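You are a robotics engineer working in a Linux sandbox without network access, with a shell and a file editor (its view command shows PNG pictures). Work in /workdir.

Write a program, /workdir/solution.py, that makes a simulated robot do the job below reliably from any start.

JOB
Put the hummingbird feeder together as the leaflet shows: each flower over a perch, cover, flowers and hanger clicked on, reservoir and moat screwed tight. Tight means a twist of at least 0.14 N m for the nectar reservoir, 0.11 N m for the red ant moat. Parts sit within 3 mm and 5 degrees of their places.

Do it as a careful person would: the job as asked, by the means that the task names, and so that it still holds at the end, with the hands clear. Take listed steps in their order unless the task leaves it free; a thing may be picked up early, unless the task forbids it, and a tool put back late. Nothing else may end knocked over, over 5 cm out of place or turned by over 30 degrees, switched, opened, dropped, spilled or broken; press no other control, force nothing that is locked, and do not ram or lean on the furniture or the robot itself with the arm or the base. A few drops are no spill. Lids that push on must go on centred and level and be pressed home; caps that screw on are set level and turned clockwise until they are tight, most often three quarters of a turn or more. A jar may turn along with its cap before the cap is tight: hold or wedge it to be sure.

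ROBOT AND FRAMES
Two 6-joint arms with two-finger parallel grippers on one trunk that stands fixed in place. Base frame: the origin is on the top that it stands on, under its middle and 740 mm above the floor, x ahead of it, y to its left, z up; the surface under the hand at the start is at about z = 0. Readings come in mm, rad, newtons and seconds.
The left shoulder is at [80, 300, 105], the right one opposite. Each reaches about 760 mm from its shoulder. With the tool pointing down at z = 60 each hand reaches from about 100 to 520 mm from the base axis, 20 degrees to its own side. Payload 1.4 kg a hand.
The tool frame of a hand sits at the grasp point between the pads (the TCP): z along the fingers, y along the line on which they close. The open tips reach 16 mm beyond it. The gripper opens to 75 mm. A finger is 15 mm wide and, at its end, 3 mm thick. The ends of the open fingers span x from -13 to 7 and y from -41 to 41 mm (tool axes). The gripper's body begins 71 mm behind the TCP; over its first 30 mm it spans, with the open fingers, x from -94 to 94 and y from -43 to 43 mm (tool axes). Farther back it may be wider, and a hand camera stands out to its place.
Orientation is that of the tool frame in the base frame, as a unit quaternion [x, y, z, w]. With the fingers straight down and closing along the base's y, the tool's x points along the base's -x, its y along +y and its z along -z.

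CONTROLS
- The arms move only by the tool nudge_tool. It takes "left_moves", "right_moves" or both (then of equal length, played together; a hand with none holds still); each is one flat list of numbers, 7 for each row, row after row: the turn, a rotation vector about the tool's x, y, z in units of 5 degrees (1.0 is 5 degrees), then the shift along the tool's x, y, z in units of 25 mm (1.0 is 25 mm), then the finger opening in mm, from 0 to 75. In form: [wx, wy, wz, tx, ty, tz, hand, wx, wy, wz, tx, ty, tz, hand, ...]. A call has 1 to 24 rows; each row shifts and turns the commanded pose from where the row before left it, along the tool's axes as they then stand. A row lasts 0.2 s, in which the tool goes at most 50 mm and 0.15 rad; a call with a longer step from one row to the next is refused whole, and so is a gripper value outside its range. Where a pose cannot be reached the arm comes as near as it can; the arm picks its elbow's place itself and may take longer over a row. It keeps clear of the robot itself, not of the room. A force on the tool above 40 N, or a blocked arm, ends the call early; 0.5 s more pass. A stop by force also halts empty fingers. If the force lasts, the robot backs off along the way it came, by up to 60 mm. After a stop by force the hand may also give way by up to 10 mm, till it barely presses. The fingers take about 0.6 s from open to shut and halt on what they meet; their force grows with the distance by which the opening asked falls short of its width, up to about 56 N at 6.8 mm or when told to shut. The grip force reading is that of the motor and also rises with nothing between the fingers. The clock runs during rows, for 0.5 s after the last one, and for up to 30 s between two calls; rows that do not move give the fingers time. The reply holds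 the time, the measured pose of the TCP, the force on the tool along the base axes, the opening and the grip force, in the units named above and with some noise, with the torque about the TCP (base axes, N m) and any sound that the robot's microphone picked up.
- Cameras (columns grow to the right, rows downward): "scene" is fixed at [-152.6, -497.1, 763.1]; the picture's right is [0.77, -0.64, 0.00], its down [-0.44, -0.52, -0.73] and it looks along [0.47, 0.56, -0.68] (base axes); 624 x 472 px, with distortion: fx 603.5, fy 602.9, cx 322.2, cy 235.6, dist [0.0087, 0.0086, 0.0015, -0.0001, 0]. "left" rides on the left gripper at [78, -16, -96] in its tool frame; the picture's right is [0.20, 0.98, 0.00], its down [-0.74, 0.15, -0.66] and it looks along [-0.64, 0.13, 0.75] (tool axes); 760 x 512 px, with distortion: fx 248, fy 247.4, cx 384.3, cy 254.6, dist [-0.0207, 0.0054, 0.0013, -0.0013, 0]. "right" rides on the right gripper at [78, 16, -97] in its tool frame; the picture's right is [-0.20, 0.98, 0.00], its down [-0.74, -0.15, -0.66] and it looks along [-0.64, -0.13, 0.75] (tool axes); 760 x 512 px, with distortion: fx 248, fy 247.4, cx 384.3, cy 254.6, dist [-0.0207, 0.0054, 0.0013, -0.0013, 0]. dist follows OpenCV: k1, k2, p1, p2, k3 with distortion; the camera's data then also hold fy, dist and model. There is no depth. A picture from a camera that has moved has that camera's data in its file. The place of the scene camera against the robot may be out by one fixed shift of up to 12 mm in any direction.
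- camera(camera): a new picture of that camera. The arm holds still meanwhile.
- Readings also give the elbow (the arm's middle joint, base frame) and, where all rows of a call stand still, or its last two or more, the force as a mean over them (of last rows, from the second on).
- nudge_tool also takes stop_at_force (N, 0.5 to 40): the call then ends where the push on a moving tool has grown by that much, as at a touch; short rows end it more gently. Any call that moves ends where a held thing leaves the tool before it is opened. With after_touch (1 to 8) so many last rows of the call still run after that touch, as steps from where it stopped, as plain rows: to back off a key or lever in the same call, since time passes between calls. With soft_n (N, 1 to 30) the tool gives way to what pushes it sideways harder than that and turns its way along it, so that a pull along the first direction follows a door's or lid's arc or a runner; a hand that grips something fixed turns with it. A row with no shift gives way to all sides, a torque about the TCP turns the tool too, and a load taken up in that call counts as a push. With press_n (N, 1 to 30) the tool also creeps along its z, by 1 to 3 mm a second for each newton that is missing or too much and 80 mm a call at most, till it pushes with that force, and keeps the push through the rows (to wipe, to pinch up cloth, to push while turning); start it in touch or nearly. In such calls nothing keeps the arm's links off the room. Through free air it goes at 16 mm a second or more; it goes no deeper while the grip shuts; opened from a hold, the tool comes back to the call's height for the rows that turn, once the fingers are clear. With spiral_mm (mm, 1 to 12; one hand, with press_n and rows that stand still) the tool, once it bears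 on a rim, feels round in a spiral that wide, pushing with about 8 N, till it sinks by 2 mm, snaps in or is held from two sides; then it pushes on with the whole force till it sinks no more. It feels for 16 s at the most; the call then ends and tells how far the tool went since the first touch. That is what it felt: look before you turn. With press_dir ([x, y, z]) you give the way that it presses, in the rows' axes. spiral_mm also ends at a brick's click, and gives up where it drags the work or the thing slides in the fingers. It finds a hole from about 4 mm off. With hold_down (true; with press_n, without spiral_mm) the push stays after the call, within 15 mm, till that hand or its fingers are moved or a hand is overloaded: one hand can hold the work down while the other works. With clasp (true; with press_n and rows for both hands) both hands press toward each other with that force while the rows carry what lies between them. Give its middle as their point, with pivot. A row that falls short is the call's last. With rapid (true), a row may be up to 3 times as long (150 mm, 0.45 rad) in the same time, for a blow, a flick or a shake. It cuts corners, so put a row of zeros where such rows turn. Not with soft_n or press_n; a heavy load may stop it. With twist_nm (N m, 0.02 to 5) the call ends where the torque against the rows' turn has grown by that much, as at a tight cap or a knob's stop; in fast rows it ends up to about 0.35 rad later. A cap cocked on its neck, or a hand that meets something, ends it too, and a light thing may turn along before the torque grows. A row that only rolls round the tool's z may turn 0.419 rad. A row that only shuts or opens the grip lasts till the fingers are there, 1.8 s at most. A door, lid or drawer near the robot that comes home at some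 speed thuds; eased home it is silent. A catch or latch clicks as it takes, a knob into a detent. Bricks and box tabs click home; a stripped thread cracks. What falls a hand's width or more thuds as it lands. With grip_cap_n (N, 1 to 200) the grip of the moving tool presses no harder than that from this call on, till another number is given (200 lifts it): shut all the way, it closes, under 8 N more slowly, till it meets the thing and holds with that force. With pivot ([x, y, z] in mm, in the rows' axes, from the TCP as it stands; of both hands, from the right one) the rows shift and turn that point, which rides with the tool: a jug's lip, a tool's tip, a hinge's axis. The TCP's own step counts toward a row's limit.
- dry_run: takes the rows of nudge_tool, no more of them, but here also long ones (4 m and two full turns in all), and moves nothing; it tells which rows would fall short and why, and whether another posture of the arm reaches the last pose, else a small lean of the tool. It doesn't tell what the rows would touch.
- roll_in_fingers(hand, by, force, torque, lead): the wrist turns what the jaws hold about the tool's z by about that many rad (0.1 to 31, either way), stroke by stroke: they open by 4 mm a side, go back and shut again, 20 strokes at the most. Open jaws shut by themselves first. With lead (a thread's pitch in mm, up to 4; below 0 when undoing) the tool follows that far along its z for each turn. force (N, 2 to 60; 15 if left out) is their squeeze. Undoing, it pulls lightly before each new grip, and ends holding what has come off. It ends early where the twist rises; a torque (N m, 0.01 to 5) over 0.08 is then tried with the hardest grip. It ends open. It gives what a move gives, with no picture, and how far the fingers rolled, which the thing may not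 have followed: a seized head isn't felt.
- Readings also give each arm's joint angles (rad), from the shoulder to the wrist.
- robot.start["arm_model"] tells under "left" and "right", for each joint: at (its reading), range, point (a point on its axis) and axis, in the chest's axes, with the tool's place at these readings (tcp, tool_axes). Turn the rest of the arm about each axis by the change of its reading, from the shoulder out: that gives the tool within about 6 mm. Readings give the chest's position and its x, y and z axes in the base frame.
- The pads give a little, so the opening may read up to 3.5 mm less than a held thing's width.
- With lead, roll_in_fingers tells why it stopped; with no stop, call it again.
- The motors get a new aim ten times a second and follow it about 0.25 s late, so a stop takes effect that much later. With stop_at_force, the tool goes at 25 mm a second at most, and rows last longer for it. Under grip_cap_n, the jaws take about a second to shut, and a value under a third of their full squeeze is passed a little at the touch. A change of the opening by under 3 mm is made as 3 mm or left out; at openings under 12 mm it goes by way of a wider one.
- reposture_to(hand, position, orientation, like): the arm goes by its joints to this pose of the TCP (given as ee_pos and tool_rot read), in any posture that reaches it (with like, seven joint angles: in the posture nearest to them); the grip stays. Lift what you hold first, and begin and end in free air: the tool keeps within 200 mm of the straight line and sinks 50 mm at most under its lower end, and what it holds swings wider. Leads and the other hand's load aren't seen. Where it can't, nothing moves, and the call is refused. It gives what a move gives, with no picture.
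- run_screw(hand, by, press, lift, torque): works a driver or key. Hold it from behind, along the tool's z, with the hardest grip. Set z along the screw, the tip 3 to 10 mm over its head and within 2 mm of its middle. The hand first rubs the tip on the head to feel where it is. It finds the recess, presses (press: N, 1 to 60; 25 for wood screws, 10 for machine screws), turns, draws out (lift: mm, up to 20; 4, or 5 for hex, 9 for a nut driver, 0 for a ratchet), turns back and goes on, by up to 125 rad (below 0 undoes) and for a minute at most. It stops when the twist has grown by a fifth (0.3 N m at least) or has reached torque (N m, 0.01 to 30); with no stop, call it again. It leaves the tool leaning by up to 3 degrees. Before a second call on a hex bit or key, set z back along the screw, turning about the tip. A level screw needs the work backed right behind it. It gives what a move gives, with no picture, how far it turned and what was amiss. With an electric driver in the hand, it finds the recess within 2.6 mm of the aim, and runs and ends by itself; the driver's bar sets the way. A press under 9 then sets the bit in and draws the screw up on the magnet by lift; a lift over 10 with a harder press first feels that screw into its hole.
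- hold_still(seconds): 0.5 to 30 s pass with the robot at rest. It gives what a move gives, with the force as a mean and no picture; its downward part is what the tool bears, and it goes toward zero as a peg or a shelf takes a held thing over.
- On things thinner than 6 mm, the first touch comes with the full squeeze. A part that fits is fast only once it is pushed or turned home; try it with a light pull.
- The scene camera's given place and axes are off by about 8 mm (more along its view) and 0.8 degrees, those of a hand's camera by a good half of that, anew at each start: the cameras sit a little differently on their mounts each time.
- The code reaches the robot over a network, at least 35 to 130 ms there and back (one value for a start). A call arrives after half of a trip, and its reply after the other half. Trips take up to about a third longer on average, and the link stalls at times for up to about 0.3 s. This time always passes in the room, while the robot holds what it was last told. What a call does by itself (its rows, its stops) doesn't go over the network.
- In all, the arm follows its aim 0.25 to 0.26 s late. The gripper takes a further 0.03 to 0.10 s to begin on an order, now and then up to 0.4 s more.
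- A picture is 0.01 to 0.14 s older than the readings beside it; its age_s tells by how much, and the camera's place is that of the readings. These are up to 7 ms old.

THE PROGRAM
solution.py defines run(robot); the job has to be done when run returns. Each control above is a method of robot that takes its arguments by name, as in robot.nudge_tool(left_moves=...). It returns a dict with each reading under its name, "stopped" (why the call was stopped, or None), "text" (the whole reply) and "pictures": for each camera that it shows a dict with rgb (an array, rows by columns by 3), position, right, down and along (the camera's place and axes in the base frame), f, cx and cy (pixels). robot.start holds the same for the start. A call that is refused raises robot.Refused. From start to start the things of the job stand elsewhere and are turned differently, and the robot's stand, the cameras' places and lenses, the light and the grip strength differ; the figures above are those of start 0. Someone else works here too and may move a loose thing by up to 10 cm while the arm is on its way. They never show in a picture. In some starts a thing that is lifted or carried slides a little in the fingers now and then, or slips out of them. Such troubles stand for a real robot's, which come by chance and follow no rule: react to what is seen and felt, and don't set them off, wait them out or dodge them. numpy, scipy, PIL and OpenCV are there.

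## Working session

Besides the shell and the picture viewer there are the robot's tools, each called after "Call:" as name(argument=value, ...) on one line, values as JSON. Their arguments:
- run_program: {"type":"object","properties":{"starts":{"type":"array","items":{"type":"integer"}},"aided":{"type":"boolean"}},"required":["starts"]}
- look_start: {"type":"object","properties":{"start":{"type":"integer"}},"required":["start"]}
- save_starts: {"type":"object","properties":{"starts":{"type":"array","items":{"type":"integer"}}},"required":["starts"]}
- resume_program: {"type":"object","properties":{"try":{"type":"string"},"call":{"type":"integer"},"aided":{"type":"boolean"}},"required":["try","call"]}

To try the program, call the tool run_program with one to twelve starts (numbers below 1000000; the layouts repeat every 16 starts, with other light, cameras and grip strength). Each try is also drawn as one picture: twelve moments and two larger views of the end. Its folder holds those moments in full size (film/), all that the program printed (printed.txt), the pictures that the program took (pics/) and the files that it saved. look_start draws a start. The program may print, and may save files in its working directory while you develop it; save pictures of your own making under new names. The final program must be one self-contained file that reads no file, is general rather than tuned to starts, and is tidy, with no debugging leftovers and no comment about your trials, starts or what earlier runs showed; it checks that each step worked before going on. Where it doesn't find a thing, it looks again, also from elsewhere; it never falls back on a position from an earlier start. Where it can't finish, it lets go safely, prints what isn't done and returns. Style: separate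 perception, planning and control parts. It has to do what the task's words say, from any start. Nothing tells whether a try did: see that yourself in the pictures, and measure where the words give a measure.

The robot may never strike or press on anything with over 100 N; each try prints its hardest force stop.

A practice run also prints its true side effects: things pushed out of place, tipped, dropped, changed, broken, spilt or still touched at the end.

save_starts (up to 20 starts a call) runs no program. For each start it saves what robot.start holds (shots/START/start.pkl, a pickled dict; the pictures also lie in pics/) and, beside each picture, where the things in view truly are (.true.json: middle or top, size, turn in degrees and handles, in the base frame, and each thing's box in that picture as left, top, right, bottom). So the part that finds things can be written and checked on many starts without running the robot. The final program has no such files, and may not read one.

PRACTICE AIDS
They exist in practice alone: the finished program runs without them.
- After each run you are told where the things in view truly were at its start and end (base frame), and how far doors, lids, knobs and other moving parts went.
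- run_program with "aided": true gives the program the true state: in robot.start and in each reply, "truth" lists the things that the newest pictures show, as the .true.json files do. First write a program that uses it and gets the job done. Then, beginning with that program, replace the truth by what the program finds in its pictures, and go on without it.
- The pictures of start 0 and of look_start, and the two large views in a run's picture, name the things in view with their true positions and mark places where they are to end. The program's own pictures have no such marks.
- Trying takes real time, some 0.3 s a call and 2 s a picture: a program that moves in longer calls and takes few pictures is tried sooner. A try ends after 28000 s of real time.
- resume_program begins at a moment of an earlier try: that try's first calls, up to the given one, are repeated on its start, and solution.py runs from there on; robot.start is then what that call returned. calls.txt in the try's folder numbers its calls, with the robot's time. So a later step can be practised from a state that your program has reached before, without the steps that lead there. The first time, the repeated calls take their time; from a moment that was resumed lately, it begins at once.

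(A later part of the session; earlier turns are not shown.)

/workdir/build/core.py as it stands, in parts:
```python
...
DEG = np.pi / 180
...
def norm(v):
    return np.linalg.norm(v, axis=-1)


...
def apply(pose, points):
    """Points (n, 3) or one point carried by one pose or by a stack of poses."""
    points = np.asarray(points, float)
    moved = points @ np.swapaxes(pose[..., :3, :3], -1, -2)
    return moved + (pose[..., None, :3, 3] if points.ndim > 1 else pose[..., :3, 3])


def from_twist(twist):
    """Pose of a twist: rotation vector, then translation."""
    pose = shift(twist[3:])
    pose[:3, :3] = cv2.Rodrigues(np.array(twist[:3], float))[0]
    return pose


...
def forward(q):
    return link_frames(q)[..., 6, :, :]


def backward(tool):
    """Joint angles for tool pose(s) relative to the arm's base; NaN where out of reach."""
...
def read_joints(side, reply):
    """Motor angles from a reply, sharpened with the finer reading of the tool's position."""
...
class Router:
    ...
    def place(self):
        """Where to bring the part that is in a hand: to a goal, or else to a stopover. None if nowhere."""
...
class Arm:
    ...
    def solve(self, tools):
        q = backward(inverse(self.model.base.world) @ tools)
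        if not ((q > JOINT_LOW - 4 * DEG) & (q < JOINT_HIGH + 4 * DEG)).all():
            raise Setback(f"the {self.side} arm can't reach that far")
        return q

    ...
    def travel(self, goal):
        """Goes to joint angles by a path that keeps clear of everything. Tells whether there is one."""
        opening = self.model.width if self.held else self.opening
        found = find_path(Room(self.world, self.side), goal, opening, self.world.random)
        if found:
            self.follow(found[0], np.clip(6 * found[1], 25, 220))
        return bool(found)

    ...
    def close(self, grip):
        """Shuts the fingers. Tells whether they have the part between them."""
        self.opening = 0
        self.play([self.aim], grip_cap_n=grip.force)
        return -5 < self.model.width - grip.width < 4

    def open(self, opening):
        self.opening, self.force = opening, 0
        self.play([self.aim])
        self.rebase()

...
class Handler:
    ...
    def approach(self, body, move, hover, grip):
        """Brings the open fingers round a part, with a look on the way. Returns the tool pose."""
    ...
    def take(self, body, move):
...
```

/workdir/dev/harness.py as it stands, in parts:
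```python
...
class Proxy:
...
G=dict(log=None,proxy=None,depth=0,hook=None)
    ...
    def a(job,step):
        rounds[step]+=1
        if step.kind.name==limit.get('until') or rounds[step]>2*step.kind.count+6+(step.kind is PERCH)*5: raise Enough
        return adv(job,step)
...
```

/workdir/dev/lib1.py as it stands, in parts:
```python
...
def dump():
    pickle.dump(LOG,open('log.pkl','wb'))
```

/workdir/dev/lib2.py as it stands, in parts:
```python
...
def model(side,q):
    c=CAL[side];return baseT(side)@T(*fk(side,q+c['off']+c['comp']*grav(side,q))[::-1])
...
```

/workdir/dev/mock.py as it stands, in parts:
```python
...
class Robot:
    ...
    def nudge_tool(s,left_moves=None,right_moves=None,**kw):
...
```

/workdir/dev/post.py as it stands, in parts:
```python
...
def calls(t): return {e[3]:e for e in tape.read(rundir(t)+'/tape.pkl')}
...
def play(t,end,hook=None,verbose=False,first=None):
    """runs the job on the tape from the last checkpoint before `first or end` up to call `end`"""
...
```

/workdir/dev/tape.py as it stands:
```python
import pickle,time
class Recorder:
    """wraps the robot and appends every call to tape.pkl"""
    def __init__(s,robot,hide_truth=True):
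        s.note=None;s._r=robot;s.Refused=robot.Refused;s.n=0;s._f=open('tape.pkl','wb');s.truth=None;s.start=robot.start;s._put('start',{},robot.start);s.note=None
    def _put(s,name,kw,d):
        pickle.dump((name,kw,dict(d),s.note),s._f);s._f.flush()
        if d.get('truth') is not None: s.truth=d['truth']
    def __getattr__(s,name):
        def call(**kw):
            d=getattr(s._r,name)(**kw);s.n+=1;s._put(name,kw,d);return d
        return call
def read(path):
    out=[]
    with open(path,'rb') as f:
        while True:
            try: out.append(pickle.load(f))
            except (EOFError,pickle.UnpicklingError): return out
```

View /workdir/runs/043_start0/film.png

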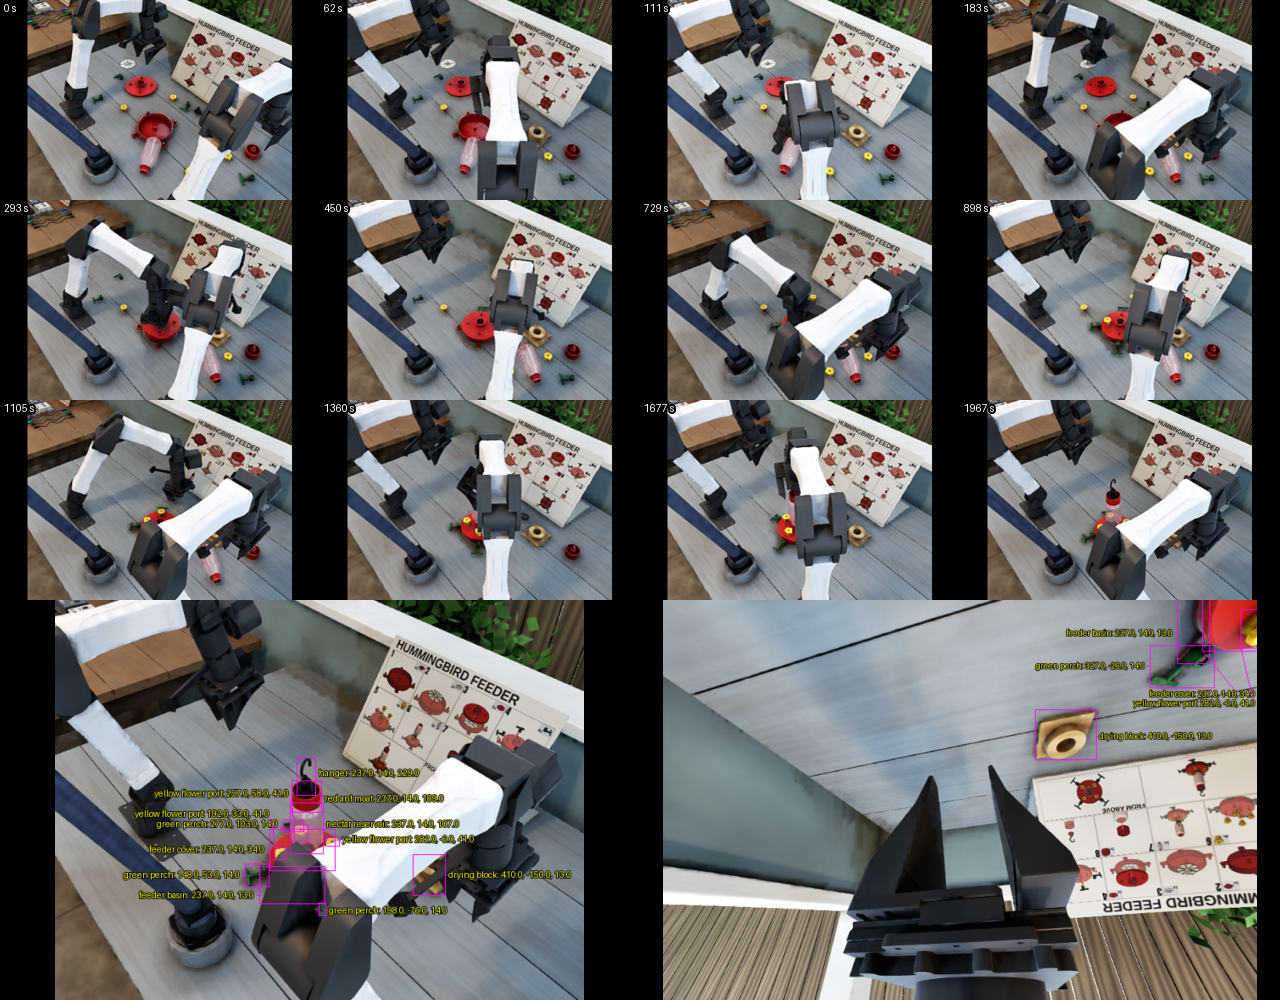

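```bash
cd /workdir; cat > dev/lg.sh <<'EOF'
#!/bin/bash
# lg.sh try from to : log without rows, loose things and travel lines
awk -v a=${2:-0} -v b=${3:-99999} '$1>=a && $1<=b' /workdir/runs/$1*/log.txt | grep -v '^ *[0-9]* *[0-9]* *\. ' | grep -v 'travel() -> True\|approach(\|close() -> True\|let_go\|take(\|look_at_part\|place() ->' | sed -E 's/ (lea|dry|flo|per|res|moa|han|cov|baf|bas)[0-9]*( |$)/ /g; s/ (lea|dry|flo|per|res|moa|han|cov|baf|bas)[0-9]*( |$)/ /g; s/ (lea|dry|flo|per|res|moa|han|cov|baf|bas)[0-9]*( |$)/ /g; s/ [a-z]{3}F( |$)/ /g; s/ [a-z]{3}F( |$)/ /g; s/ [a-z]{3}F( |$)/ /g; s/ basF\[[^]]*\]//; s/ +/ /g; s/ [0-9.]+s( |$)/ /; s/^ ?([0-9]+) [0-9]+/\1/; s/\. / /g; s/\.\]/]/g; s/\[ /[/g' | cut -c1-170
EOF
chmod +x dev/lg.sh; dev/lg.sh 043_start0 72 | grep -v 'LOOK [a-z]* *$' | tr '\n' '|' | sed 's/|\([0-9]* == CK\)/\n\1/g'
```

```text
72 LOOK left flo1 
72 == CK a baffle|72 pick() -> [left tilt20 at[424 453 22] c0.7 b[] gNone] |83 LOOK left bafH[1.1 -1.3 -0.4]|83 put_on(baffle baffle@[423 454 40] [left tilt20 at[266 8 26] c0.6 b[] g0])|85 LOOK left bafH[-0.2 -0.4 0 ]|92 LOOK left bafH[-0.1 -0.6 0.2]|99 LOOK left bafH[-0.8 0.2 1.2]|111 lower() -> -0.06 |111 press(baffle baffle@[269 10 13])|116 LOOK left bafF~[-0.1 -0.5 1.2]
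116 == CK a baffle|116 examine(baffle baffle@[269 10 13]) -> True 
116 == CK a baffle
116 == CK a cover|116 pick() -> [left tilt0 at[365 264 31] c0.0 b[] gNone] |130 LOOK left covH[-0.1 -1.8 -0.6]|130 put_on(cover cover@[366 265 46] [left tilt0 at[270 10 51] c0.0 b[] g0])|133 LOOK left covH[0 -0.4 -0.8] |135 LOOK right covH[0.3 -0.4 -0.3] |142 LOOK left covH[0.1 -0 -0.6] |143 LOOK right covH[0.1 -0.1 -0.7] |152 lower() -> -1.54 |152 press(cover cover@[269 10 33])|161 LOOK left covF~[-0.5 -0.2 -0.4] 
161 == CK a cover|161 examine(cover cover@[269 10 34]) -> True 
161 == CK a cover
161 == CK a perch|161 pick() -> [left tilt0 at[331 373 21] c1.2 b[] gNone] |161 pick() -> [right tilt28 at[441 35 20] c1.5 b[] gNone] |161 pick() -> [left tilt30 at[186 308 20] c2.7 b[] gNone] |161 pick() -> [right tilt36 at[357 -341 19] c2.7 b[] gNone] |161 pick() -> [left tilt0 at[331 373 21] c1.2 b[] gNone] |173 LOOK left perH[-0.2 -1.5 -0.3] |173 put_on(perch perch@[329 385 40] [left tilt0 at[329 70 26] c0.4 b[] g1])|175 LOOK left perH[-0.9 -0.9 -1.2] |182 LOOK left perH[-1 -0.6 -0.8] |189 LOOK left perH[-1.1 -0.5 -0.8] |200 lower() -> 2.85 |200 press(perch perch@[337 78 16])|208 LOOK left perF~[-0.7 -0.7 1.1] 
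208 == CK a perch|208 examine(perch perch@[337 79 14]) -> True 
208 == CK a perch|208 pick() -> [right tilt28 at[441 35 20] c1.5 b[] gNone] |208 pick() -> [left tilt30 at[186 308 20] c2.8 b[] gNone] |208 pick() -> [right tilt36 at[357 -341 19] c2.7 b[] gNone] |208 pick() -> [right tilt28 at[441 35 20] c1.5 b[] gNone] |221 LOOK right perH[-1.3 -1.5 -1.1] |221 put_on(perch perch@[432 33 41] [right tilt27 at[331 -53 22] c1.3 b[] g0])|224 LOOK right perH[-0.7 -0.5 -0.4] |231 LOOK right perH[-1.4 0.2 -0.2] |235 LOOK right perH[-1 0.2 -0.6] |246 lower() -> -0.89 |246 press(perch perch@[335 -58 13])|254 LOOK right perF~[-1.5 0.2 0 ] 
254 == CK a perch|254 examine(perch perch@[337 -59 14]) -> True 
254 == CK a perch|254 pick() -> [left tilt30 at[186 308 20] c2.8 b[] gNone] |254 pick() -> [right tilt36 at[357 -341 19] c2.7 b[] gNone] |254 pick() -> [right tilt36 at[357 -341 19] c2.7 b[] gNone] |266 LOOK right perH[-1.8 -0.4 -0.8]|266 set_down(perch@[347 -336 41] [right tilt36 at[79 77 19] c2.4 b[] gNone])|271 LOOK right perH[-0.5 1.5 0.6]|274 lower() -> -0.16 |278 pick() -> [right tilt0 at[75 82 21] c0.5 b[] gNone] |286 LOOK right perH[0.4 0 0.4]|286 put_on(perch perch@[89 82 40] [right tilt0 at[209 70 24] c0.6 b[] g0])|289 LOOK right perH[0.5 -0.1 -0.3]|296 LOOK right perH[0 -0.3 -0.2] bafF!|304 lower() -> 14.42 |306 LOOK right perH[-0.2 0.2 -0.3]|308 LOOK left perH[-0.1 -0.1 -1 ]|315 LOOK right perH[-0.2 0.4 -0.6]|316 LOOK left perH[-0.1 0.3 -0.5]|323 LOOK right perH[-0.1 -0 -0.5]|324 LOOK left perH[-0.1 -0 -0.6]|331 LOOK right perH[0.1 -0.3 0.4]|332 LOOK left perH[0.1 -0.3 -0.6]|343 lower() -> 3.24 |343 press(perch perch@[199 79 17])|351 LOOK right perF~[-0.2 -0.4 0 ] bafF!
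351 == CK a perch|351 examine(perch perch@[199 79 14]) -> True 
351 == CK a perch|351 pick() -> [left tilt30 at[186 308 20] c2.7 b[] gNone] |360 LOOK left perH[0.8 -0.1 0.2] |360 set_down(perch@[172 314 39] [left tilt30 at[311 218 19] c2.3 b[] gNone])|363 LOOK left perH[-0.3 -0.5 0.8] |366 lower() -> 0.33 |370 pick() -> [left tilt0 at[312 213 21] c0.5 b[] gNone] |380 LOOK left perH[-0.4 -0.6 -0.8] |380 put_on(perch perch@[315 198 39] [left tilt0 at[209 -49 27] c0.6 b[] g0])|382 LOOK left perH[-1.3 -0.6 -0.8] bafF!|389 LOOK left perH[-0.9 0.5 -0.4] |401 lower() -> -0.66 |401 press(perch perch@[199 -59 13])|409 LOOK left perF~[-1 1.1 0.7] bafF!
409 == CK a perch|409 examine(perch perch@[199 -59 14]) -> True 
409 == CK a perch
409 == CK a flower|409 pick() -> [left tilt10 at[221 187 26] c0.1 b[] gNone] |409 pick() -> [left tilt10 at[418 102 26] c0.1 b[] gNone] |409 pick() -> [right tilt10 at[216 -200 26] c0.1 b[] gNone] |409 pick() -> [right tilt10 at[216 -200 26] c0.1 b[] gNone] |420 LOOK right floH[-1.2 -0.6 0.3] |420 put_on(flower flower@[216 -202 43] [right tilt10 at[231 45 58] c0.1 b[] g3])|422 LOOK right floH[0.6 -0.2 0.2]|429 LOOK right floH[0.6 0.5 0.9]|436 LOOK right floH[0.4 -0.2 0.9]|444 lower() -> 6.32 |446 LOOK right floH[1 0 1]|449 LOOK left floH[1.2 -0.8 0.2] |456 LOOK right floH[0.7 -0.3 -0.1]|457 LOOK left floH[0.7 -0.3 -0.1] |466 lower() -> 2.83 |466 press(flower flower@[234 44 46])|474 LOOK right floF~[-0.5 -0.6 1.3] 
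474 == CK a flower|474 examine(flower flower@[234 44 41]) -> True 
474 == CK a flower|474 pick() -> [left tilt10 at[221 187 26] c0.1 b[] gNone] |474 pick() -> [left tilt10 at[418 102 26] c0.1 b[] gNone] |474 pick() -> [right tilt0 at[359 -245 26] c0.0 b[] gNone] |474 pick() -> [right tilt0 at[359 -245 26] c0.0 b[] gNone] |489 LOOK right floH[-2 0.7 -0.3]|489 put_on(flower flower@[358 -244 43] [right tilt1 at[301 -24 59] c0.0 b[] g1])|494 LOOK right floH[0.2 -0.2 0.3]|497 LOOK right floH[0.4 -0.7 0.1]|506 lower() -> 3.22 |506 press(flower flower@[302 -25 46])|515 LOOK right floF~[0.2 -1.3 1.8]
515 == CK a flower|515 examine(flower flower@[302 -25 41]) -> True 
515 == CK a flower|515 pick() -> [left tilt10 at[221 187 26] c0.1 b[] gNone] |515 pick() -> [left tilt10 at[418 102 26] c0.1 b[] gNone] |515 pick() -> [left tilt10 at[221 187 26] c0.1 b[] gNone] |528 LOOK left floH[0.1 -0.6 -0.4] |528 put_on(flower flower@[220 186 44] [left tilt11 at[302 43 58] c0.1 b[] g1])|531 LOOK left floH[0.2 -0.4 -0.1] |538 LOOK left floH[0.2 -0.4 -0.5] |543 lower() -> 7.34 |545 LOOK left floH[0.6 -0.5 -0.1] |547 LOOK right floH[0.7 -0.1 -0.9] |549 LOOK left floH[0.7 -0.8 -1.1] |550 LOOK right floH[0.7 -0.7 -0.9] |558 lower() -> 5.92 |560 LOOK left floH[-0.4 -0.4 -0.3] |567 LOOK left floH[0.3 -0.2 -0.1] |568 LOOK right floH[0.3 -0.2 -0 ] |575 LOOK left floH[0.3 -0.8 0.2] |576 LOOK right floH[0.2 -0.8 0.2] |585 lower() -> 3.12 |585 press(flower flower@[302 45 46])|593 LOOK left floF~[-0.9 -1 -0.3] 
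593 == CK a flower|593 examine(flower flower@[302 44 41]) -> True 
593 == CK a flower|593 pick() -> [left tilt10 at[419 104 26] c0.1 b[] gNone] |605 LOOK left floH[-0.2 -1.1 -0.7] |605 put_on(flower flower@[419 103 39] [left tilt10 at[233 -23 61] c0.0 b[] g0])|607 LOOK left floH[0.5 -0.5 0.7] |614 LOOK left floH[-0.3 0.3 0.2] |623 lower() -> 2.94 |623 press(flower flower@[232 -24 46])|632 LOOK left floF~[0.5 -0.2 0.3] 
632 == CK a flower|632 examine(flower flower@[233 -24 41]) -> True 
632 == CK a flower
632 == CK a reservoir|632 pick() -> [right tilt22 at[297 -206 30] c1.4 b[] gNone] |635 LOOK right floF|644 LOOK right resH[-0.7 1 -0 ] |644 put_on(reservoir reservoir@[287 -223 89] [right tilt74 at[269 9 130] c1.1 b[] g0])|647 LOOK right resH[0.2 -0.5 1 ]|649 LOOK left resH[-0.1 -0.6 1 ] |656 LOOK right resH[0.3 0.4 0.8]|657 LOOK left resH[0.3 0.5 0.9] |665 lower() -> 8.27 |667 LOOK right resH[-0 1.2 1 ]|674 LOOK right resH[-0 0.2 1 ]|675 LOOK left resH[0.1 0.1 1.1] |685 lower() -> 1.26 |689 LOOK right resF~[0.3 -0.6 0.7] 
689 == CK a reservoir|689 examine(reservoir reservoir@[268 10 114]) -> True |689 screw(reservoir reservoir@[268 10 114])|769 LOOK right resF~[-0.3 -0.1 0.9] |771 LOOK right resF~[-0.3 -0.2 0.9] 
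771 == CK a reservoir|771 examine(reservoir reservoir@[259 13 108]) -> True |771 screw(reservoir reservoir@[259 13 108])|774 LOOK right resF |785 LOOK right resF~[0.4 -0.4 0.6] |787 LOOK right resF~[0.2 -0.4 0.6] 
787 == CK a reservoir|787 examine(reservoir reservoir@[262 12 106]) -> True 
787 == CK a reservoir
787 == CK a moat|787 pick() -> [right tilt28 at[442 -285 19] c0.3 b[] gNone] |797 LOOK right moaH[-1.7 0.4 -0.8]|797 put_on(moat moat@[446 -289 74] [right tilt28 at[260 9 192] c0.1 b[] g0])|799 LOOK right moaH[-0.3 -0.6 -1 ] |802 LOOK left moaH[0.3 -0.4 -1.3] |809 LOOK right moaH[-0.2 -0.2 -1.1] |810 LOOK left moaH[0.2 -0.1 -1.4] |819 lower() -> -1.49 |823 LOOK right moaF~[0.4 0.1 -0.6] 
823 == CK a moat|823 examine(moat moat@[263 12 193]) -> True |823 screw(moat moat@[263 12 193])|826 LOOK right floF|952 LOOK right moaF~[0.6 0.5 0.1] |954 LOOK right moaF~[0.3 0.3 -0.1] 
954 == CK a moat|954 examine(moat moat@[241 12 190]) -> True 
954 == CK a moat
954 == CK a hanger|954 pick() -> [right tilt18 at[448 -28 21] c4.3 b[] gNone] |964 LOOK right hanH[0.2 0.8 -1.3] |964 set_down(hanger@[448 -44 46] [right tilt16 at[282 -167 22] c3.5 b[] gNone])|966 LOOK right hanH[0.2 0.5 -0.1] |970 lower() -> -0.43 |974 pick() -> [right tilt33 at[283 -169 20] c1.9 b[] gNone] |981 LOOK right hanH[0.4 0.3 -0.6] |981 put_on(hanger hanger@[289 -181 49] [right tilt68 at[244 4 216] c1.8 b[] g10])|984 LOOK right hanH[0.1 1.7 -0.6] |986 LOOK left hanH[0.3 1 -1.6]|993 LOOK right hanH[2.2 -0.4 -1.6] |994 LOOK left hanH[2 -0.3 -1.6]|1004 lower() -> -0.89 |1008 LOOK right hanF~[2.6 -2.3 -2.4] 
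1008 == CK a hanger|1008 examine(hanger hanger@[241 12 228]) -> True |1008 press_again(hanger hanger@[241 12 228])|1017 press(hanger hanger@[241 12 229])|1026 LOOK right hanF~[-0.7 -1.3 -1.3] 
1026 == CK a hanger|1026 examine(hanger hanger@[241 12 228]) -> True 
1026 == CK a hanger
1026 == CK review |1026 make_out(perch@[201 -77 15])|1028 LOOK right perF~[0 1 0.3] perF~[-0.1 0.1 0.4] perF-~[-0.5 0.2 -0.3] perF~[-0.6 1.1 -0.9] |1028 examine(perch perch@[200 -77 15]) -> True 
1028 == CK review |1028 examine(perch perch@[150 50 15]) -> True 
1028 == CK review |1028 make_out(perch@[279 101 14])|1030 LOOK left perF~[-0.5 0.1 0.3] perF~[-0.8 1 -0.5] |1030 examine(perch perch@[279 101 14]) -> True 
1030 == CK review |1030 examine(perch perch@[329 -27 14]) -> True 
1030 == CK review |1030 PRINT The feeder is put together.|
```

```bash
cd /workdir; cat > /tmp/c.py <<'EOF'
import sys;sys.path.insert(0,'/workdir/dev')
from post import *
np.set_printoptions(precision=2)
S=Arm.settle;PL=Arm.play;cur=[]
def show(a,tag):
    tool,pt=cur[0];print(G['proxy'].n,tag,'dq',(a.solve(tool)-a.model.angles)/DEG,'aim-m',(a.aim-a.model.motors)/DEG,'err',apply(tool,pt)-apply(a.tool,pt))
def st(a,tool,tol,point=(0,0,0)):
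    cur.append((tool,point));show(a,f'settle {tol}');S(a,tool,tol,point);cur.clear()
def pl(a,aims,**k):
    PL(a,aims,**k)
    if cur: show(a,'  ')
Arm.settle=st;Arm.play=pl
play('043_start0',200,first=161)
EOF
python3 /tmp/c.py; awk '$1>=750 && $1<=787' runs/043_start0/log.txt | grep '\. ' | awk '{printf "%s:%s ",$1,$(NF-2)}'; echo; awk '$1>=900 && $1<=954' runs/043_start0/log.txt | grep '\. ' | awk '{printf "%s:%s/%s ",$1,$5,$(NF-2)}'
```

```text
168 settle 1 dq [-0.3   0.55 -0.41  0.32 -0.29  0.06] aim-m [-0.07  0.1  -0.13 -0.03  0.04  0.35] err [ 0.18 -0.6  -1.23]
169    dq [-0.17 -0.07 -0.33  0.39 -0.3   0.06] aim-m [-0.06 -0.19 -0.15  0.04  0.04  0.34] err [0.25 0.17 1.45]
170    dq [-0.28  0.14 -0.3   0.33 -0.3   0.06] aim-m [-0.18  0.07 -0.41  0.7   0.03  0.35] err [ 0.16 -0.48  0.34]
176 settle 0.35 dq [ 0.03  0.31 -0.72  0.06  0.09  0.07] aim-m [-0.05  0.1  -0.13 -0.31  0.38  0.35] err [ 2.79 -1.78  1.17]
177    dq [-0.02 -0.04 -0.2   0.06  0.05 -0.16] aim-m [-0.1   0.   -0.26 -0.32  0.35  0.12] err [ 0.75 -0.81  1.1 ]
178    dq [ 0.15 -0.09 -0.06  0.26  0.02 -0.17] aim-m [ 0.05 -0.22 -0.16 -0.11  0.32  0.12] err [0.01 0.96 0.83]
179    dq [-0.03  0.09 -0.43  0.34 -0.   -0.16] aim-m [ 0.02 -0.18 -0.08 -0.03  0.3   0.12] err [ 0.65 -0.66  1.32]
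180    dq [ 0.09 -0.01 -0.14  0.27 -0.01 -0.16] aim-m [ 0.01 -0.33  0.04 -0.1   0.29  0.12] err [0.07 0.6  0.65]
181    dq [-0.02  0.13 -0.41  0.33 -0.02 -0.16] aim-m [ 0.05 -0.14 -0.04 -0.04  0.29  0.12] err [ 0.59 -0.47  0.96]
183 settle 0.35 dq [ 0.19  0.12 -0.09  0.18  0.06  0.04] aim-m [ 0.07  0.1  -0.13  0.37  0.36 -0.31] err [ 0.2   1.07 -0.28]
184    dq [-0.1   0.12 -0.14 -0.04  0.01  0.03] aim-m [-0.06 -0.12  0.17  0.15  0.31 -0.32] err [ 0.24 -0.93 -0.11]
185    dq [-0.1  -0.01  0.3  -0.22  0.01  0.04] aim-m [-0.18  0.11  0.14 -0.03  0.31 -0.31] err [-1.02 -0.13 -1.17]
186    dq [ 0.09 -0.    0.26 -0.15  0.    0.15] aim-m [ 0.02  0.24  0.18  0.04  0.3  -0.2 ] err [-0.41  0.95 -1.06]
187    dq [-0.03  0.05 -0.21 -0.13 -0.    0.15] aim-m [ 0.04  0.23 -0.2   0.05  0.3  -0.2 ] err [ 1.24 -0.96  0.53]
188    dq [-0.07  0.02 -0.13 -0.15 -0.01  0.14] aim-m [-0.13  0.19 -0.37  0.04  0.3  -0.2 ] err [ 0.87 -0.96  0.4 ]
189 settle 0.35 dq [-0.02 -0.   -0.1  -0.23  0.01  0.11] aim-m [-0.05  0.01 -0.06 -0.09  0.35 -0.22] err [ 1.21 -0.9   0.37]
190    dq [ 0.13 -0.12  0.22 -0.09 -0.03  0.13] aim-m [ 0.06  0.13 -0.12  0.05  0.3  -0.2 ] err [-0.05  1.16 -0.21]
191    dq [-0.05 -0.13  0.19 -0.12 -0.03  0.13] aim-m [ 0.04 -0.17  0.26  0.02  0.31 -0.21] err [-0.55  0.09 -0.09]
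192    dq [ 0.14 -0.04  0.03 -0.09 -0.03  0.13] aim-m [ 0.09 -0.07  0.07  0.05  0.3  -0.2 ] err [0.78 0.71 0.05]
193    dq [ 0.02 -0.23  0.61 -0.22 -0.04  0.13] aim-m [ 0.11 -0.26  0.42 -0.08  0.3  -0.21] err [-1.75  1.36 -1.18]
194    dq [-0.05 -0.14  0.05 -0.2  -0.03  0.14] aim-m [ 0.05 -0.09 -0.02 -0.06  0.31 -0.2 ] err [ 0.52 -0.49  0.55]
750:Tz-0.01 751:Tz0.07 752:Tz0.07 753:Tz0.12 754:Tz0.06 755:Tz0.03 756:Tz0.04 758:Tz0.00 759:Tz0.00 760:Tz-0.06 761:Tz-0.02 762:Tz0.04 763:Tz0.19 764:Tz0.35 765:Tz0.51 766:Tz0.10 767:Tz0.05 768:Tz0.04 769:look_at_part(reservoir@[258. 770:Tz-0.04 771:-> 771:reservoir@[259. 771:c0.0 772:Tz-0.04 773:Tz-0.04 775:Tz0.03 776:Tz0.01 777:Tz0.04 778:Tz0.00 779:Tz0.04 780:Tz0.33 781:Tz0.48 782:Tz0.08 783:Tz0.03 784:Tz-0.01 785:look_at_part(reservoir@[262. 786:Tz0.03 787:-> 787:b[] 787:c0.3 787:c0.3 
900:3r/Tz0.04 902:15r/Tz-0.05 903:15r/Tz-0.05 904:3r/Tz-0.02 905:7r/Tz-0.02 906:9r/Tz0.10 907:9r/Tz0.07 908:9r/Tz0.04 909:9r/Tz0.08 910:7r/Tz0.07 911:3r/Tz0.04 913:15r/Tz-0.05 914:15r/Tz-0.05 915:3r/Tz-0.05 916:3r/Tz-0.05 917:3r/Tz0.00 918:3r/Tz-0.02 919:7r/Tz0.03 920:9r/Tz0.04 921:9r/Tz0.08 922:9r/Tz0.10 923:9r/Tz0.04 924:7r/Tz0.04 925:3r/Tz0.04 927:15r/Tz-0.02 928:15r/Tz-0.03 929:3r/Tz-0.02 930:3r/Tz0.00 931:3r/Tz-0.05 932:3r/Tz0.02 933:3r/Tz-0.02 934:7r/Tz0.03 935:9r/Tz0.07 936:9r/Tz0.04 937:9r/Tz0.04 938:9r/Tz0.10 939:7r/Tz0.09 940:3r/Tz0.01 942:15r/Tz-0.02 943:15r/Tz0.00 944:3r/Tz-0.05 945:3r/Tz0.01 946:7r/Tz0.05 947:9r/Tz0.27 948:9r/Tz0.40 949:7r/Tz0.07 950:3r/Tz0.04 951:8r/Tz-0.02 952:190.])/look_at_part(moat@[240. 953:8r/Tz0.03 954:12./-> 954:[right/b[] 954:8.]/c4.3 954:8.]/c4.3 
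```

```bash
cd /workdir; cat > /tmp/c.py <<'EOF'
import sys;sys.path.insert(0,'/workdir/dev')
from post import *
np.set_printoptions(precision=2,sign=' ',floatmode='fixed')
C=calls('043_start0');side='left';q=read_joints(side,C[0][2]);Pz=forward(q);last=q;lastq=q
for n in sorted(C):
    name,kw,d,_=C[n]
    if name!='nudge_tool' or side+'_moves' not in kw: continue
    rows=np.reshape(kw[side+'_moves'],(-1,7))
    for r in rows: Pz=Pz@from_twist(r[:6]*ROW_UNITS)
    a=backward(Pz);q=read_joints(side,d)
    if 166<=n<=200 or n%40==0: print(n,len(rows),'da',((a-last)/DEG)[:4],'dq',((q-lastq)/DEG)[:4],'a-q',(a-q)/DEG)
    last,lastq=a,q
print(C[180][2]['text'][:1500])
EOF
python3 /tmp/c.py
```

```text
80 3 da [ 0.18  0.30 -0.57 -0.00] dq [ 0.18  0.08 -0.48  0.09] a-q [-0.09  0.27 -0.36  0.19  0.36 -0.47]
120 14 da [11.77 -0.44  0.14 -0.21] dq [11.92 -0.29 -0.12 -0.12] a-q [-0.03 -0.19 -0.01 -0.26  0.40 -0.41]
160 8 da [ 0.01 -1.85 -8.06  9.76] dq [ 0.29 -1.70 -8.23  9.92] a-q [-0.19 -0.34 -0.03  0.16 -0.45  0.01]
166 15 da [18.29 -1.93  5.04 -3.00] dq [18.13 -2.08  5.42 -3.33] a-q [ 0.36 -0.22  0.06 -0.36  0.10 -0.29]
168 6 da [ 0.08  2.69  4.48 -7.19] dq [ 0.41  2.06  4.67 -7.18] a-q [ 0.03  0.41 -0.14 -0.37  0.38  0.30]
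169 3 da [-0.12  0.33 -0.09  0.00] dq [-0.13  0.62 -0.07 -0.07] a-q [ 0.04  0.13 -0.16 -0.30  0.37  0.29]
170 3 da [ 0.00 -0.04 -0.31  0.73] dq [ 0.11 -0.20 -0.03  0.07] a-q [-0.07  0.29 -0.44  0.36  0.37  0.30]
171 3 da [ 0.00  0.00  0.00  0.00] dq [-0.21  0.28 -0.51  0.41] a-q [ 0.13  0.01  0.08 -0.05  0.35  0.19]
172 6 da [-0.25 -2.54 -5.02  7.56] dq [-0.19 -2.56 -4.36  7.02] a-q [ 0.08  0.03 -0.58  0.49 -0.21  0.33]
174 14 da [-55.15  12.82 -18.14   5.59] dq [-55.08  12.77 -19.11   6.39] a-q [ 0.01  0.08  0.39 -0.32  0.04  0.25]
176 5 da [-0.16  0.77  2.81 -3.68] dq [-0.19  0.42  3.50 -3.73] a-q [ 0.03  0.43 -0.30 -0.26  0.40  0.55]
177 3 da [-0.00  0.24 -0.65  0.00] dq [ 0.05  0.34 -0.51  0.01] a-q [-0.02  0.33 -0.44 -0.27  0.37  0.32]
178 3 da [-0.05 -0.17 -0.18 -0.00] dq [-0.17  0.05 -0.15 -0.20] a-q [ 0.10  0.12 -0.46 -0.07  0.34  0.31]
179 3 da [ 0.16 -0.26  0.43 -0.00] dq [ 0.18 -0.17  0.38 -0.08] a-q [ 0.07  0.03 -0.41  0.01  0.32  0.32]
180 3 da [-0.12 -0.14 -0.18 -0.00] dq [-0.12  0.09 -0.30  0.07] a-q [ 0.06 -0.19 -0.29 -0.06  0.32  0.31]
181 3 da [ 0.14 -0.18  0.19 -0.00] dq [ 0.11 -0.13  0.27 -0.06] a-q [ 0.10 -0.24 -0.37  0.00  0.31  0.32]
183 3 da [-0.00  0.34 -0.61  0.85] dq [-0.20  0.01 -0.43  0.25] a-q [ 0.29  0.09 -0.55  0.60  0.38 -0.11]
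184 3 da [ 0.16 -0.22  0.36 -0.00] dq [ 0.30  0.01  0.05  0.22] a-q [ 0.16 -0.14 -0.25  0.38  0.33 -0.12]
185 3 da [-0.11  0.34 -0.43  0.00] dq [-0.00  0.13 -0.44  0.18] a-q [ 0.05  0.07 -0.24  0.20  0.33 -0.11]
186 3 da [-0.10  0.13  0.10  0.00] dq [-0.19 -0.01  0.04 -0.07] a-q [ 0.13  0.21 -0.18  0.27  0.32 -0.01]
187 3 da [ 0.15  0.08  0.14  0.00] dq [ 0.13 -0.05  0.47 -0.01] a-q [ 0.16  0.35 -0.51  0.28  0.32 -0.01]
188 3 da [-0.14  0.12 -0.31  0.00] dq [ 0.04  0.03 -0.07  0.02] a-q [-0.02  0.44 -0.75  0.26  0.32 -0.01]
190 3 da [-0.04  0.23 -0.37  0.00] dq [-0.17  0.21 -0.39 -0.01] a-q [ 0.11  0.46 -0.73  0.28  0.32 -0.01]
191 3 da [ 0.16 -0.27  0.40 -0.00] dq [ 0.18  0.00  0.03  0.02] a-q [ 0.09  0.19 -0.36  0.25  0.33 -0.01]
192 3 da [-0.14 -0.05  0.10 -0.00] dq [-0.19 -0.09  0.16 -0.03] a-q [ 0.14  0.23 -0.42  0.28  0.32 -0.01]
193 3 da [ 0.16  0.00 -0.23  0.00] dq [ 0.13  0.19 -0.58  0.13] a-q [ 0.18  0.04 -0.07  0.15  0.32 -0.01]
194 3 da [ 0.04 -0.09  0.42 -0.00] dq [ 0.06 -0.09  0.57 -0.02] a-q [ 0.16  0.04 -0.22  0.17  0.33 -0.01]
195 5 da [-0.16  0.26  0.77 -1.29] dq [-0.03  0.23  0.50 -0.70] a-q [ 0.02  0.08  0.04 -0.42  0.31  0.45]
196 5 da [-0.00  0.18  0.47 -0.66] dq [-0.09  0.03  0.70 -1.06] a-q [ 0.11  0.23 -0.18 -0.02  0.30 -0.14]
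197 5 da [ 0.14  0.19  0.46 -0.66] dq [ 0.03  0.24  0.31 -0.44] a-q [ 0.22  0.17 -0.03 -0.24  0.31 -0.13]
198 5 da [-0.00  0.20  0.46 -0.65] dq [ 0.02  0.17  0.21 -0.37] a-q [ 0.20  0.20  0.21 -0.52  0.32 -0.14]
199 5 da [-0.00  0.20  0.45 -0.65] dq [-0.15  0.14  0.50 -0.66] a-q [ 0.35  0.26  0.16 -0.51  0.31 -0.02]
200 5 da [-0.00  0.21  0.44 -0.65] dq [ 0.15  0.08  0.40 -0.55] a-q [ 0.19  0.39  0.19 -0.62  0.21  0.56]
400 5 da [ 0.00  0.19  0.45 -0.63] dq [ 0.23  0.40  0.13 -0.39] a-q [-0.13 -0.16  0.86 -1.03 -0.16 -0.27]
520 7 da [-0.13  3.11  5.21 -8.48] dq [-0.32  2.57  5.68 -8.93] a-q [ 0.47  0.12  0.27 -0.36  0.64  0.15]
600 3 da [ 0.15 -0.32  0.34  0.00] dq [ 0.11 -0.06  0.30 -0.00] a-q [ 0.06 -0.68  0.99 -0.74  0.01 -0.28]
800 16 da [-10.02  17.36  -4.69 -13.47] dq [-10.24  17.44  -4.85 -13.01] a-q [ 0.07 -0.34  0.63 -0.75  0.64  0.43]
clock: 372.6
left_ee_pos: [332.7, 79.8, 43.2]
left_tool_rot: [-0.426, 0.904, 0.029, -0.017]
left_wrist_force: [-0.9, 0.0, -0.3]
left_mean force: [-0.93, 0.51, -0.99]
left_wrist_torque: [0.03, -0.01, -0.04]
left_grip_width: 14.3
left_grasp_force: 29.7
left_joint angles: [0.555, 0.414, 0.0, 1.655, 1.141, 1.573, 1.436]
left_elbow: [167.1, 234.0, 347.1]
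right_ee_pos: [263.9, -297.8, 189.1]
right_tool_rot: [0.022, 0.991, -0.005, 0.134]
right_wrist_force: [0.4, 0.0, 0.0]
right_mean force: [0.35, 0.12, 0.3]
right_wrist_torque: [0.03, -0.02, 0.03]
right_grip_width: 75.0
right_grasp_force: 0.0
right_joint angles: [0.016, -0.3, 0.0, 1.808, 1.365, 1.59, 0.056]
right_elbow: [1.8, -301.1, 357.1]
left joints allow a turn about the tool's z of: [3.665, -0.524]
chest position: [-0.1, -0.0, 105.0]
chest axes: [[1.0, 0.0, 0.0], [0.0, 1.0, 0.0], [0.0, 0.0, 1.0]]
```

```bash
cd /workdir; cat > /tmp/c.py <<'EOF'
import sys;sys.path.insert(0,'/workdir/dev')
from post import *
np.set_printoptions(precision=2,sign=' ',floatmode='fixed')
for t in ('043_start0','043_start2'):
  C=calls(t)
  for side in SIDES:
    q=read_joints(side,C[0][2]);Pz=forward(q);last=Pz;lastq=q;idle=[];zero=[];small=[];first=[];was=False
    for n in sorted(C):
        name,kw,d,_=C[n]
        if name!='nudge_tool': continue
        q=read_joints(side,d);dp=(forward(q)-forward(lastq))[:3,3]
        if side+'_moves' not in kw: (first if was else idle).append(dp);lastq=q;was=False;continue
        was=True
        rows=np.reshape(kw[side+'_moves'],(-1,7))
        for r in rows: Pz=Pz@from_twist(r[:6]*ROW_UNITS)
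        da=(Pz-last)[:3,3]
        if not rows[:,:6].any() or norm(da)<1e-6: zero.append(dp)
        elif len(rows)==3: small.append(np.r_[da,dp,(Pz-forward(q))[:3,3]])
        last,lastq=Pz,q
    S=np.array(small)
    print(t,side,'idle',np.std(idle,0),'first idle',np.std(first,0),'zero',np.median(abs(np.array(zero)),0)*1.48,'small n',len(S),'da',S[:,:3].std(0),'dp-da',(S[:,3:6]-S[:,:3]).std(0),'slope',[round(np.polyfit(S[:,i],S[:,3+i],1)[0],2) for i in range(3)],'a-q',S[:,6:].std(0))
EOF
python3 /tmp/c.py; grep -n "settle\|def goto\|def move" dev/lib2.py | head
```

```text
043_start0 left idle [ 0.05  0.05  0.04] first idle [ 0.15  0.15  0.34] zero [ 0.42  0.45  0.34] small n 119 da [ 1.17  1.21  1.24] dp-da [ 0.74  0.94  0.92] slope [np.float64(0.88), np.float64(0.81), np.float64(0.83)] a-q [ 1.08  1.18  1.32]
043_start0 right idle [ 0.05  0.05  0.06] first idle [ 0.27  0.20  0.32] zero [ 0.57  0.60  0.50] small n 184 da [ 1.28  1.17  1.30] dp-da [ 0.96  0.92  1.01] slope [np.float64(0.72), np.float64(0.89), np.float64(0.85)] a-q [ 1.71  1.29  1.41]
043_start2 left idle [ 0.05  0.04  0.06] first idle [ 0.29  0.20  0.27] zero [ 0.67  0.50  0.45] small n 83 da [ 1.23  1.15  1.14] dp-da [ 0.74  0.83  1.01] slope [np.float64(0.86), np.float64(0.88), np.float64(1.02)] a-q [ 1.19  1.25  1.17]
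043_start2 right idle [ 0.05  0.05  0.05] first idle [ 0.20  0.18  0.32] zero [ 0.85  0.74  0.58] small n 127 da [ 1.02  1.06  1.30] dp-da [ 0.75  0.66  1.00] slope [np.float64(0.96), np.float64(0.88), np.float64(0.79)] a-q [ 1.30  1.35  1.55]
99:    def settle(s,X,n=4,tol=.8):
105:        s.rep(f'settle{[float(e) for e in es]}',X)
```

```bash
cd /workdir; cp solution.py dev/solution_harness.py; cat > solution.py <<'EOF'
import sys;sys.path[:0]=['/workdir/build','/workdir/dev']
from core import *
import pickle
def run(r):
    np.set_printoptions(precision=2,suppress=True)
    out={}
    z=[0,0,0,0,0,0,75]
    r.nudge_tool(left_moves=[0,0,0,1.5,-1.5,0,75]*3)
    def series(tag,n,f):
        D=[f(i) for i in range(n)];P=np.array([d['left_ee_pos'] for d in D]);Q=np.array([read_joints('left',d) for d in D])/DEG;out[tag]=(P,Q,[d['clock'] for d in D]);P=P[2:]-P[2:].mean(0)
        print(tag,'std',P.std(0),'ac',[round(float((P[k:]*P[:-k]).mean()/P.var()),2) for k in(1,2,3)],'wrist',Q[2:,3:].std(0),'dt %.2f'%np.diff(out[tag][2]).mean())
    series('1row',40,lambda i:r.nudge_tool(left_moves=z))
    series('3row',30,lambda i:r.nudge_tool(left_moves=z*3))
    series('8row',20,lambda i:r.nudge_tool(left_moves=z*8))
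    series('stopf',25,lambda i:r.nudge_tool(left_moves=z,stop_at_force=20))
    series('soft',25,lambda i:r.nudge_tool(left_moves=z,soft_n=20))
    series('hold',10,lambda i:r.hold_still(seconds=.5))
    series('1row+hold',25,lambda i:(r.nudge_tool(left_moves=z),r.hold_still(seconds=.5))[1])
    series('updown',25,lambda i:r.nudge_tool(left_moves=[0,0,0,0,0,-.2,75,0,0,0,0,0,.2,75]))
    pickle.dump(out,open('jit.pkl','wb'))
EOF
```

```text
(no output)
```

Call:
run_program(starts=[0], aided=true)

```text
start 0: the program crashed; ended at 0 s after 1 calls; force stops 0; side effects: none; picture: runs/044_start0/film.png
truly, at the start (base frame, mm): feeder basin middle [250.0, 21.0, 13.0], turned -64.0 degrees; white baffle ring middle [422.0, 457.0, 9.0], turned -120.0 degrees; green perch middle [169.0, 316.0, 10.0], turned 160.0 degrees; green perch middle [328.0, 389.0, 10.0], turned 97.0 degrees; green perch middle [349.0, -336.0, 10.0], turned 141.0 degrees; green perch middle [431.0, 35.0, 10.0], turned -166.0 degrees; feeder cover middle [364.0, 266.0, 15.0], turned -87.0 degrees; yellow flower port middle [219.0, 187.0, 11.0], turned -86.0 degrees; yellow flower port middle [216.0, -201.0, 11.0], turned -122.0 degrees; yellow flower port middle [419.0, 105.0, 11.0], turned -137.0 degrees; yellow flower port middle [360.0, -244.0, 11.0], turned -26.0 degrees; nectar reservoir middle [155.0, -69.0, 29.0], turned -58.0 degrees; red ant moat middle [445.0, -286.0, 20.0], turned -120.0 degrees; hanger middle [447.0, -42.0, 8.0], turned 2.0 degrees; drying block middle [410.0, -150.0, 13.0], turned -90.0 degrees; leaflet middle [614.0, 20.0, 133.0], turned -90.0 degrees
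truly, at the end (base frame, mm): feeder basin middle [250.0, 21.0, 13.0], turned -64.0 degrees; white baffle ring middle [422.0, 457.0, 9.0], turned -120.0 degrees; green perch middle [169.0, 316.0, 10.0], turned 160.0 degrees; green perch middle [328.0, 389.0, 10.0], turned 97.0 degrees; green perch middle [349.0, -336.0, 10.0], turned 141.0 degrees; green perch middle [431.0, 35.0, 10.0], turned -166.0 degrees; feeder cover middle [364.0, 266.0, 15.0], turned -87.0 degrees; yellow flower port middle [219.0, 187.0, 11.0], turned -86.0 degrees; yellow flower port middle [216.0, -201.0, 11.0], turned -122.0 degrees; yellow flower port middle [419.0, 105.0, 11.0], turned -137.0 degrees; yellow flower port middle [360.0, -244.0, 11.0], turned -26.0 degrees; nectar reservoir middle [155.0, -69.0, 29.0], turned -58.0 degrees; red ant moat middle [445.0, -286.0, 20.0], turned -120.0 degrees; hanger middle [447.0, -42.0, 8.0], turned 2.0 degrees; drying block middle [410.0, -150.0, 13.0], turned -90.0 degrees; leaflet middle [614.0, 20.0, 133.0], turned -90.0 degrees
Traceback (most recent call last):
  File "solution.py", line 8, in run
    r.nudge_tool(left_moves=[0,0,0,1.5,-1.5,0,75]*3)
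    ~~~~~~~~~~~~^^^^^^^^^^^^^^^^^^^^^^^^^^^^^^^^^^^^
Refused: row 1 steps farther than a row can; nothing moved
```

```bash
cd /workdir; sed -i 's/\[0,0,0,1.5,-1.5,0,75\]\*3/[0,0,0,1,-1,0,75]*4/' solution.py
```

```text
(no output)
```

Call:
run_program(starts=[0], aided=true)

```text
start 0: the program ran to its end; ended at 238 s after 226 calls; force stops 0; side effects: none; picture: runs/045_start0/film.png
truly, at the start (base frame, mm): feeder basin middle [250.0, 21.0, 13.0], turned -64.0 degrees; white baffle ring middle [422.0, 457.0, 9.0], turned -120.0 degrees; green perch middle [169.0, 316.0, 10.0], turned 160.0 degrees; green perch middle [328.0, 389.0, 10.0], turned 97.0 degrees; green perch middle [349.0, -336.0, 10.0], turned 141.0 degrees; green perch middle [431.0, 35.0, 10.0], turned -166.0 degrees; feeder cover middle [364.0, 266.0, 15.0], turned -87.0 degrees; yellow flower port middle [219.0, 187.0, 11.0], turned -86.0 degrees; yellow flower port middle [216.0, -201.0, 11.0], turned -122.0 degrees; yellow flower port middle [419.0, 105.0, 11.0], turned -137.0 degrees; yellow flower port middle [360.0, -244.0, 11.0], turned -26.0 degrees; nectar reservoir middle [155.0, -69.0, 29.0], turned -58.0 degrees; red ant moat middle [445.0, -286.0, 20.0], turned -120.0 degrees; hanger middle [447.0, -42.0, 8.0], turned 2.0 degrees; drying block middle [410.0, -150.0, 13.0], turned -90.0 degrees; leaflet middle [614.0, 20.0, 133.0], turned -90.0 degrees
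truly, at the end (base frame, mm): feeder basin middle [250.0, 21.0, 13.0], turned -64.0 degrees; white baffle ring middle [422.0, 457.0, 9.0], turned -120.0 degrees; green perch middle [169.0, 316.0, 10.0], turned 160.0 degrees; green perch middle [328.0, 389.0, 10.0], turned 97.0 degrees; green perch middle [349.0, -336.0, 10.0], turned 141.0 degrees; green perch middle [431.0, 35.0, 10.0], turned -166.0 degrees; feeder cover middle [364.0, 266.0, 15.0], turned -87.0 degrees; yellow flower port middle [219.0, 187.0, 11.0], turned -86.0 degrees; yellow flower port middle [216.0, -201.0, 11.0], turned -122.0 degrees; yellow flower port middle [419.0, 105.0, 11.0], turned -137.0 degrees; yellow flower port middle [360.0, -244.0, 11.0], turned -26.0 degrees; nectar reservoir middle [155.0, -69.0, 29.0], turned -58.0 degrees; red ant moat middle [445.0, -286.0, 20.0], turned -120.0 degrees; hanger middle [447.0, -42.0, 8.0], turned 2.0 degrees; drying block middle [410.0, -150.0, 13.0], turned -90.0 degrees; leaflet middle [614.0, 20.0, 133.0], turned -90.0 degrees
1row std [0.07 0.06 0.04] ac [0.87, 0.74, 0.63] wrist [0.01 0.02 0.02] dt 0.81
3row std [0.08 0.   0.04] ac [0.89, 0.77, 0.64] wrist [0. 0. 0.] dt 1.21
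8row std [0.11 0.02 0.07] ac [0.75, 0.56, 0.49] wrist [0.01 0.03 0.02] dt 2.21
stopf std [0. 0. 0.] ac [9.0, 9.0, 9.0] wrist [0. 0. 0.] dt 0.80
soft std [0. 0. 0.] ac [1.42, 1.42, 1.42] wrist [0. 0. 0.] dt 0.81
hold std [0.05 0.   0.  ] ac [0.71, 0.33, -0.2] wrist [0. 0. 0.] dt 1.10
1row+hold std [0.05 0.   0.  ] ac [0.91, 0.81, 0.7] wrist [0.   0.04 0.04] dt 1.91
updown std [0.71 0.35 0.73] ac [0.3, 0.16, -0.14] wrist [0.1  0.01 0.  ] dt 1.00
```

```bash
cd /workdir; python3 - <<'EOF'
s=open('solution.py').read()
i=s.index("    series('1row'");j=s.index("    pickle.dump")
s=s[:i]+'''    def ud(mm,tail=0): return [0,0,0,0,0,-mm/25,75,0,0,0,0,0,mm/25,75]+z*tail
    series('ud5 tail2',22,lambda i:r.nudge_tool(left_moves=ud(5,2)))
    series('ud5 tail8',16,lambda i:r.nudge_tool(left_moves=ud(5,8)))
    series('ud1',22,lambda i:r.nudge_tool(left_moves=ud(1,2)))
    series('ud.3',22,lambda i:r.nudge_tool(left_moves=ud(.3,2)))
    series('ud.03',22,lambda i:r.nudge_tool(left_moves=ud(.03,2)))
    series('ud5 stopf',22,lambda i:r.nudge_tool(left_moves=ud(5,2),stop_at_force=30))
    series('ud5 soft',22,lambda i:r.nudge_tool(left_moves=ud(5,2),soft_n=25))
    series('ud5 twist',22,lambda i:r.nudge_tool(left_moves=ud(5,2),twist_nm=3))
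    series('ud5 then zero',20,lambda i:(r.nudge_tool(left_moves=ud(5,0)),r.nudge_tool(left_moves=z*2))[1])
    series('grip',20,lambda i:r.nudge_tool(left_moves=[0]*6+[60+15*(i%2)]))
'''+s[j:]
open('solution.py','w').write(s)
EOF
```

```text
(no output)
```

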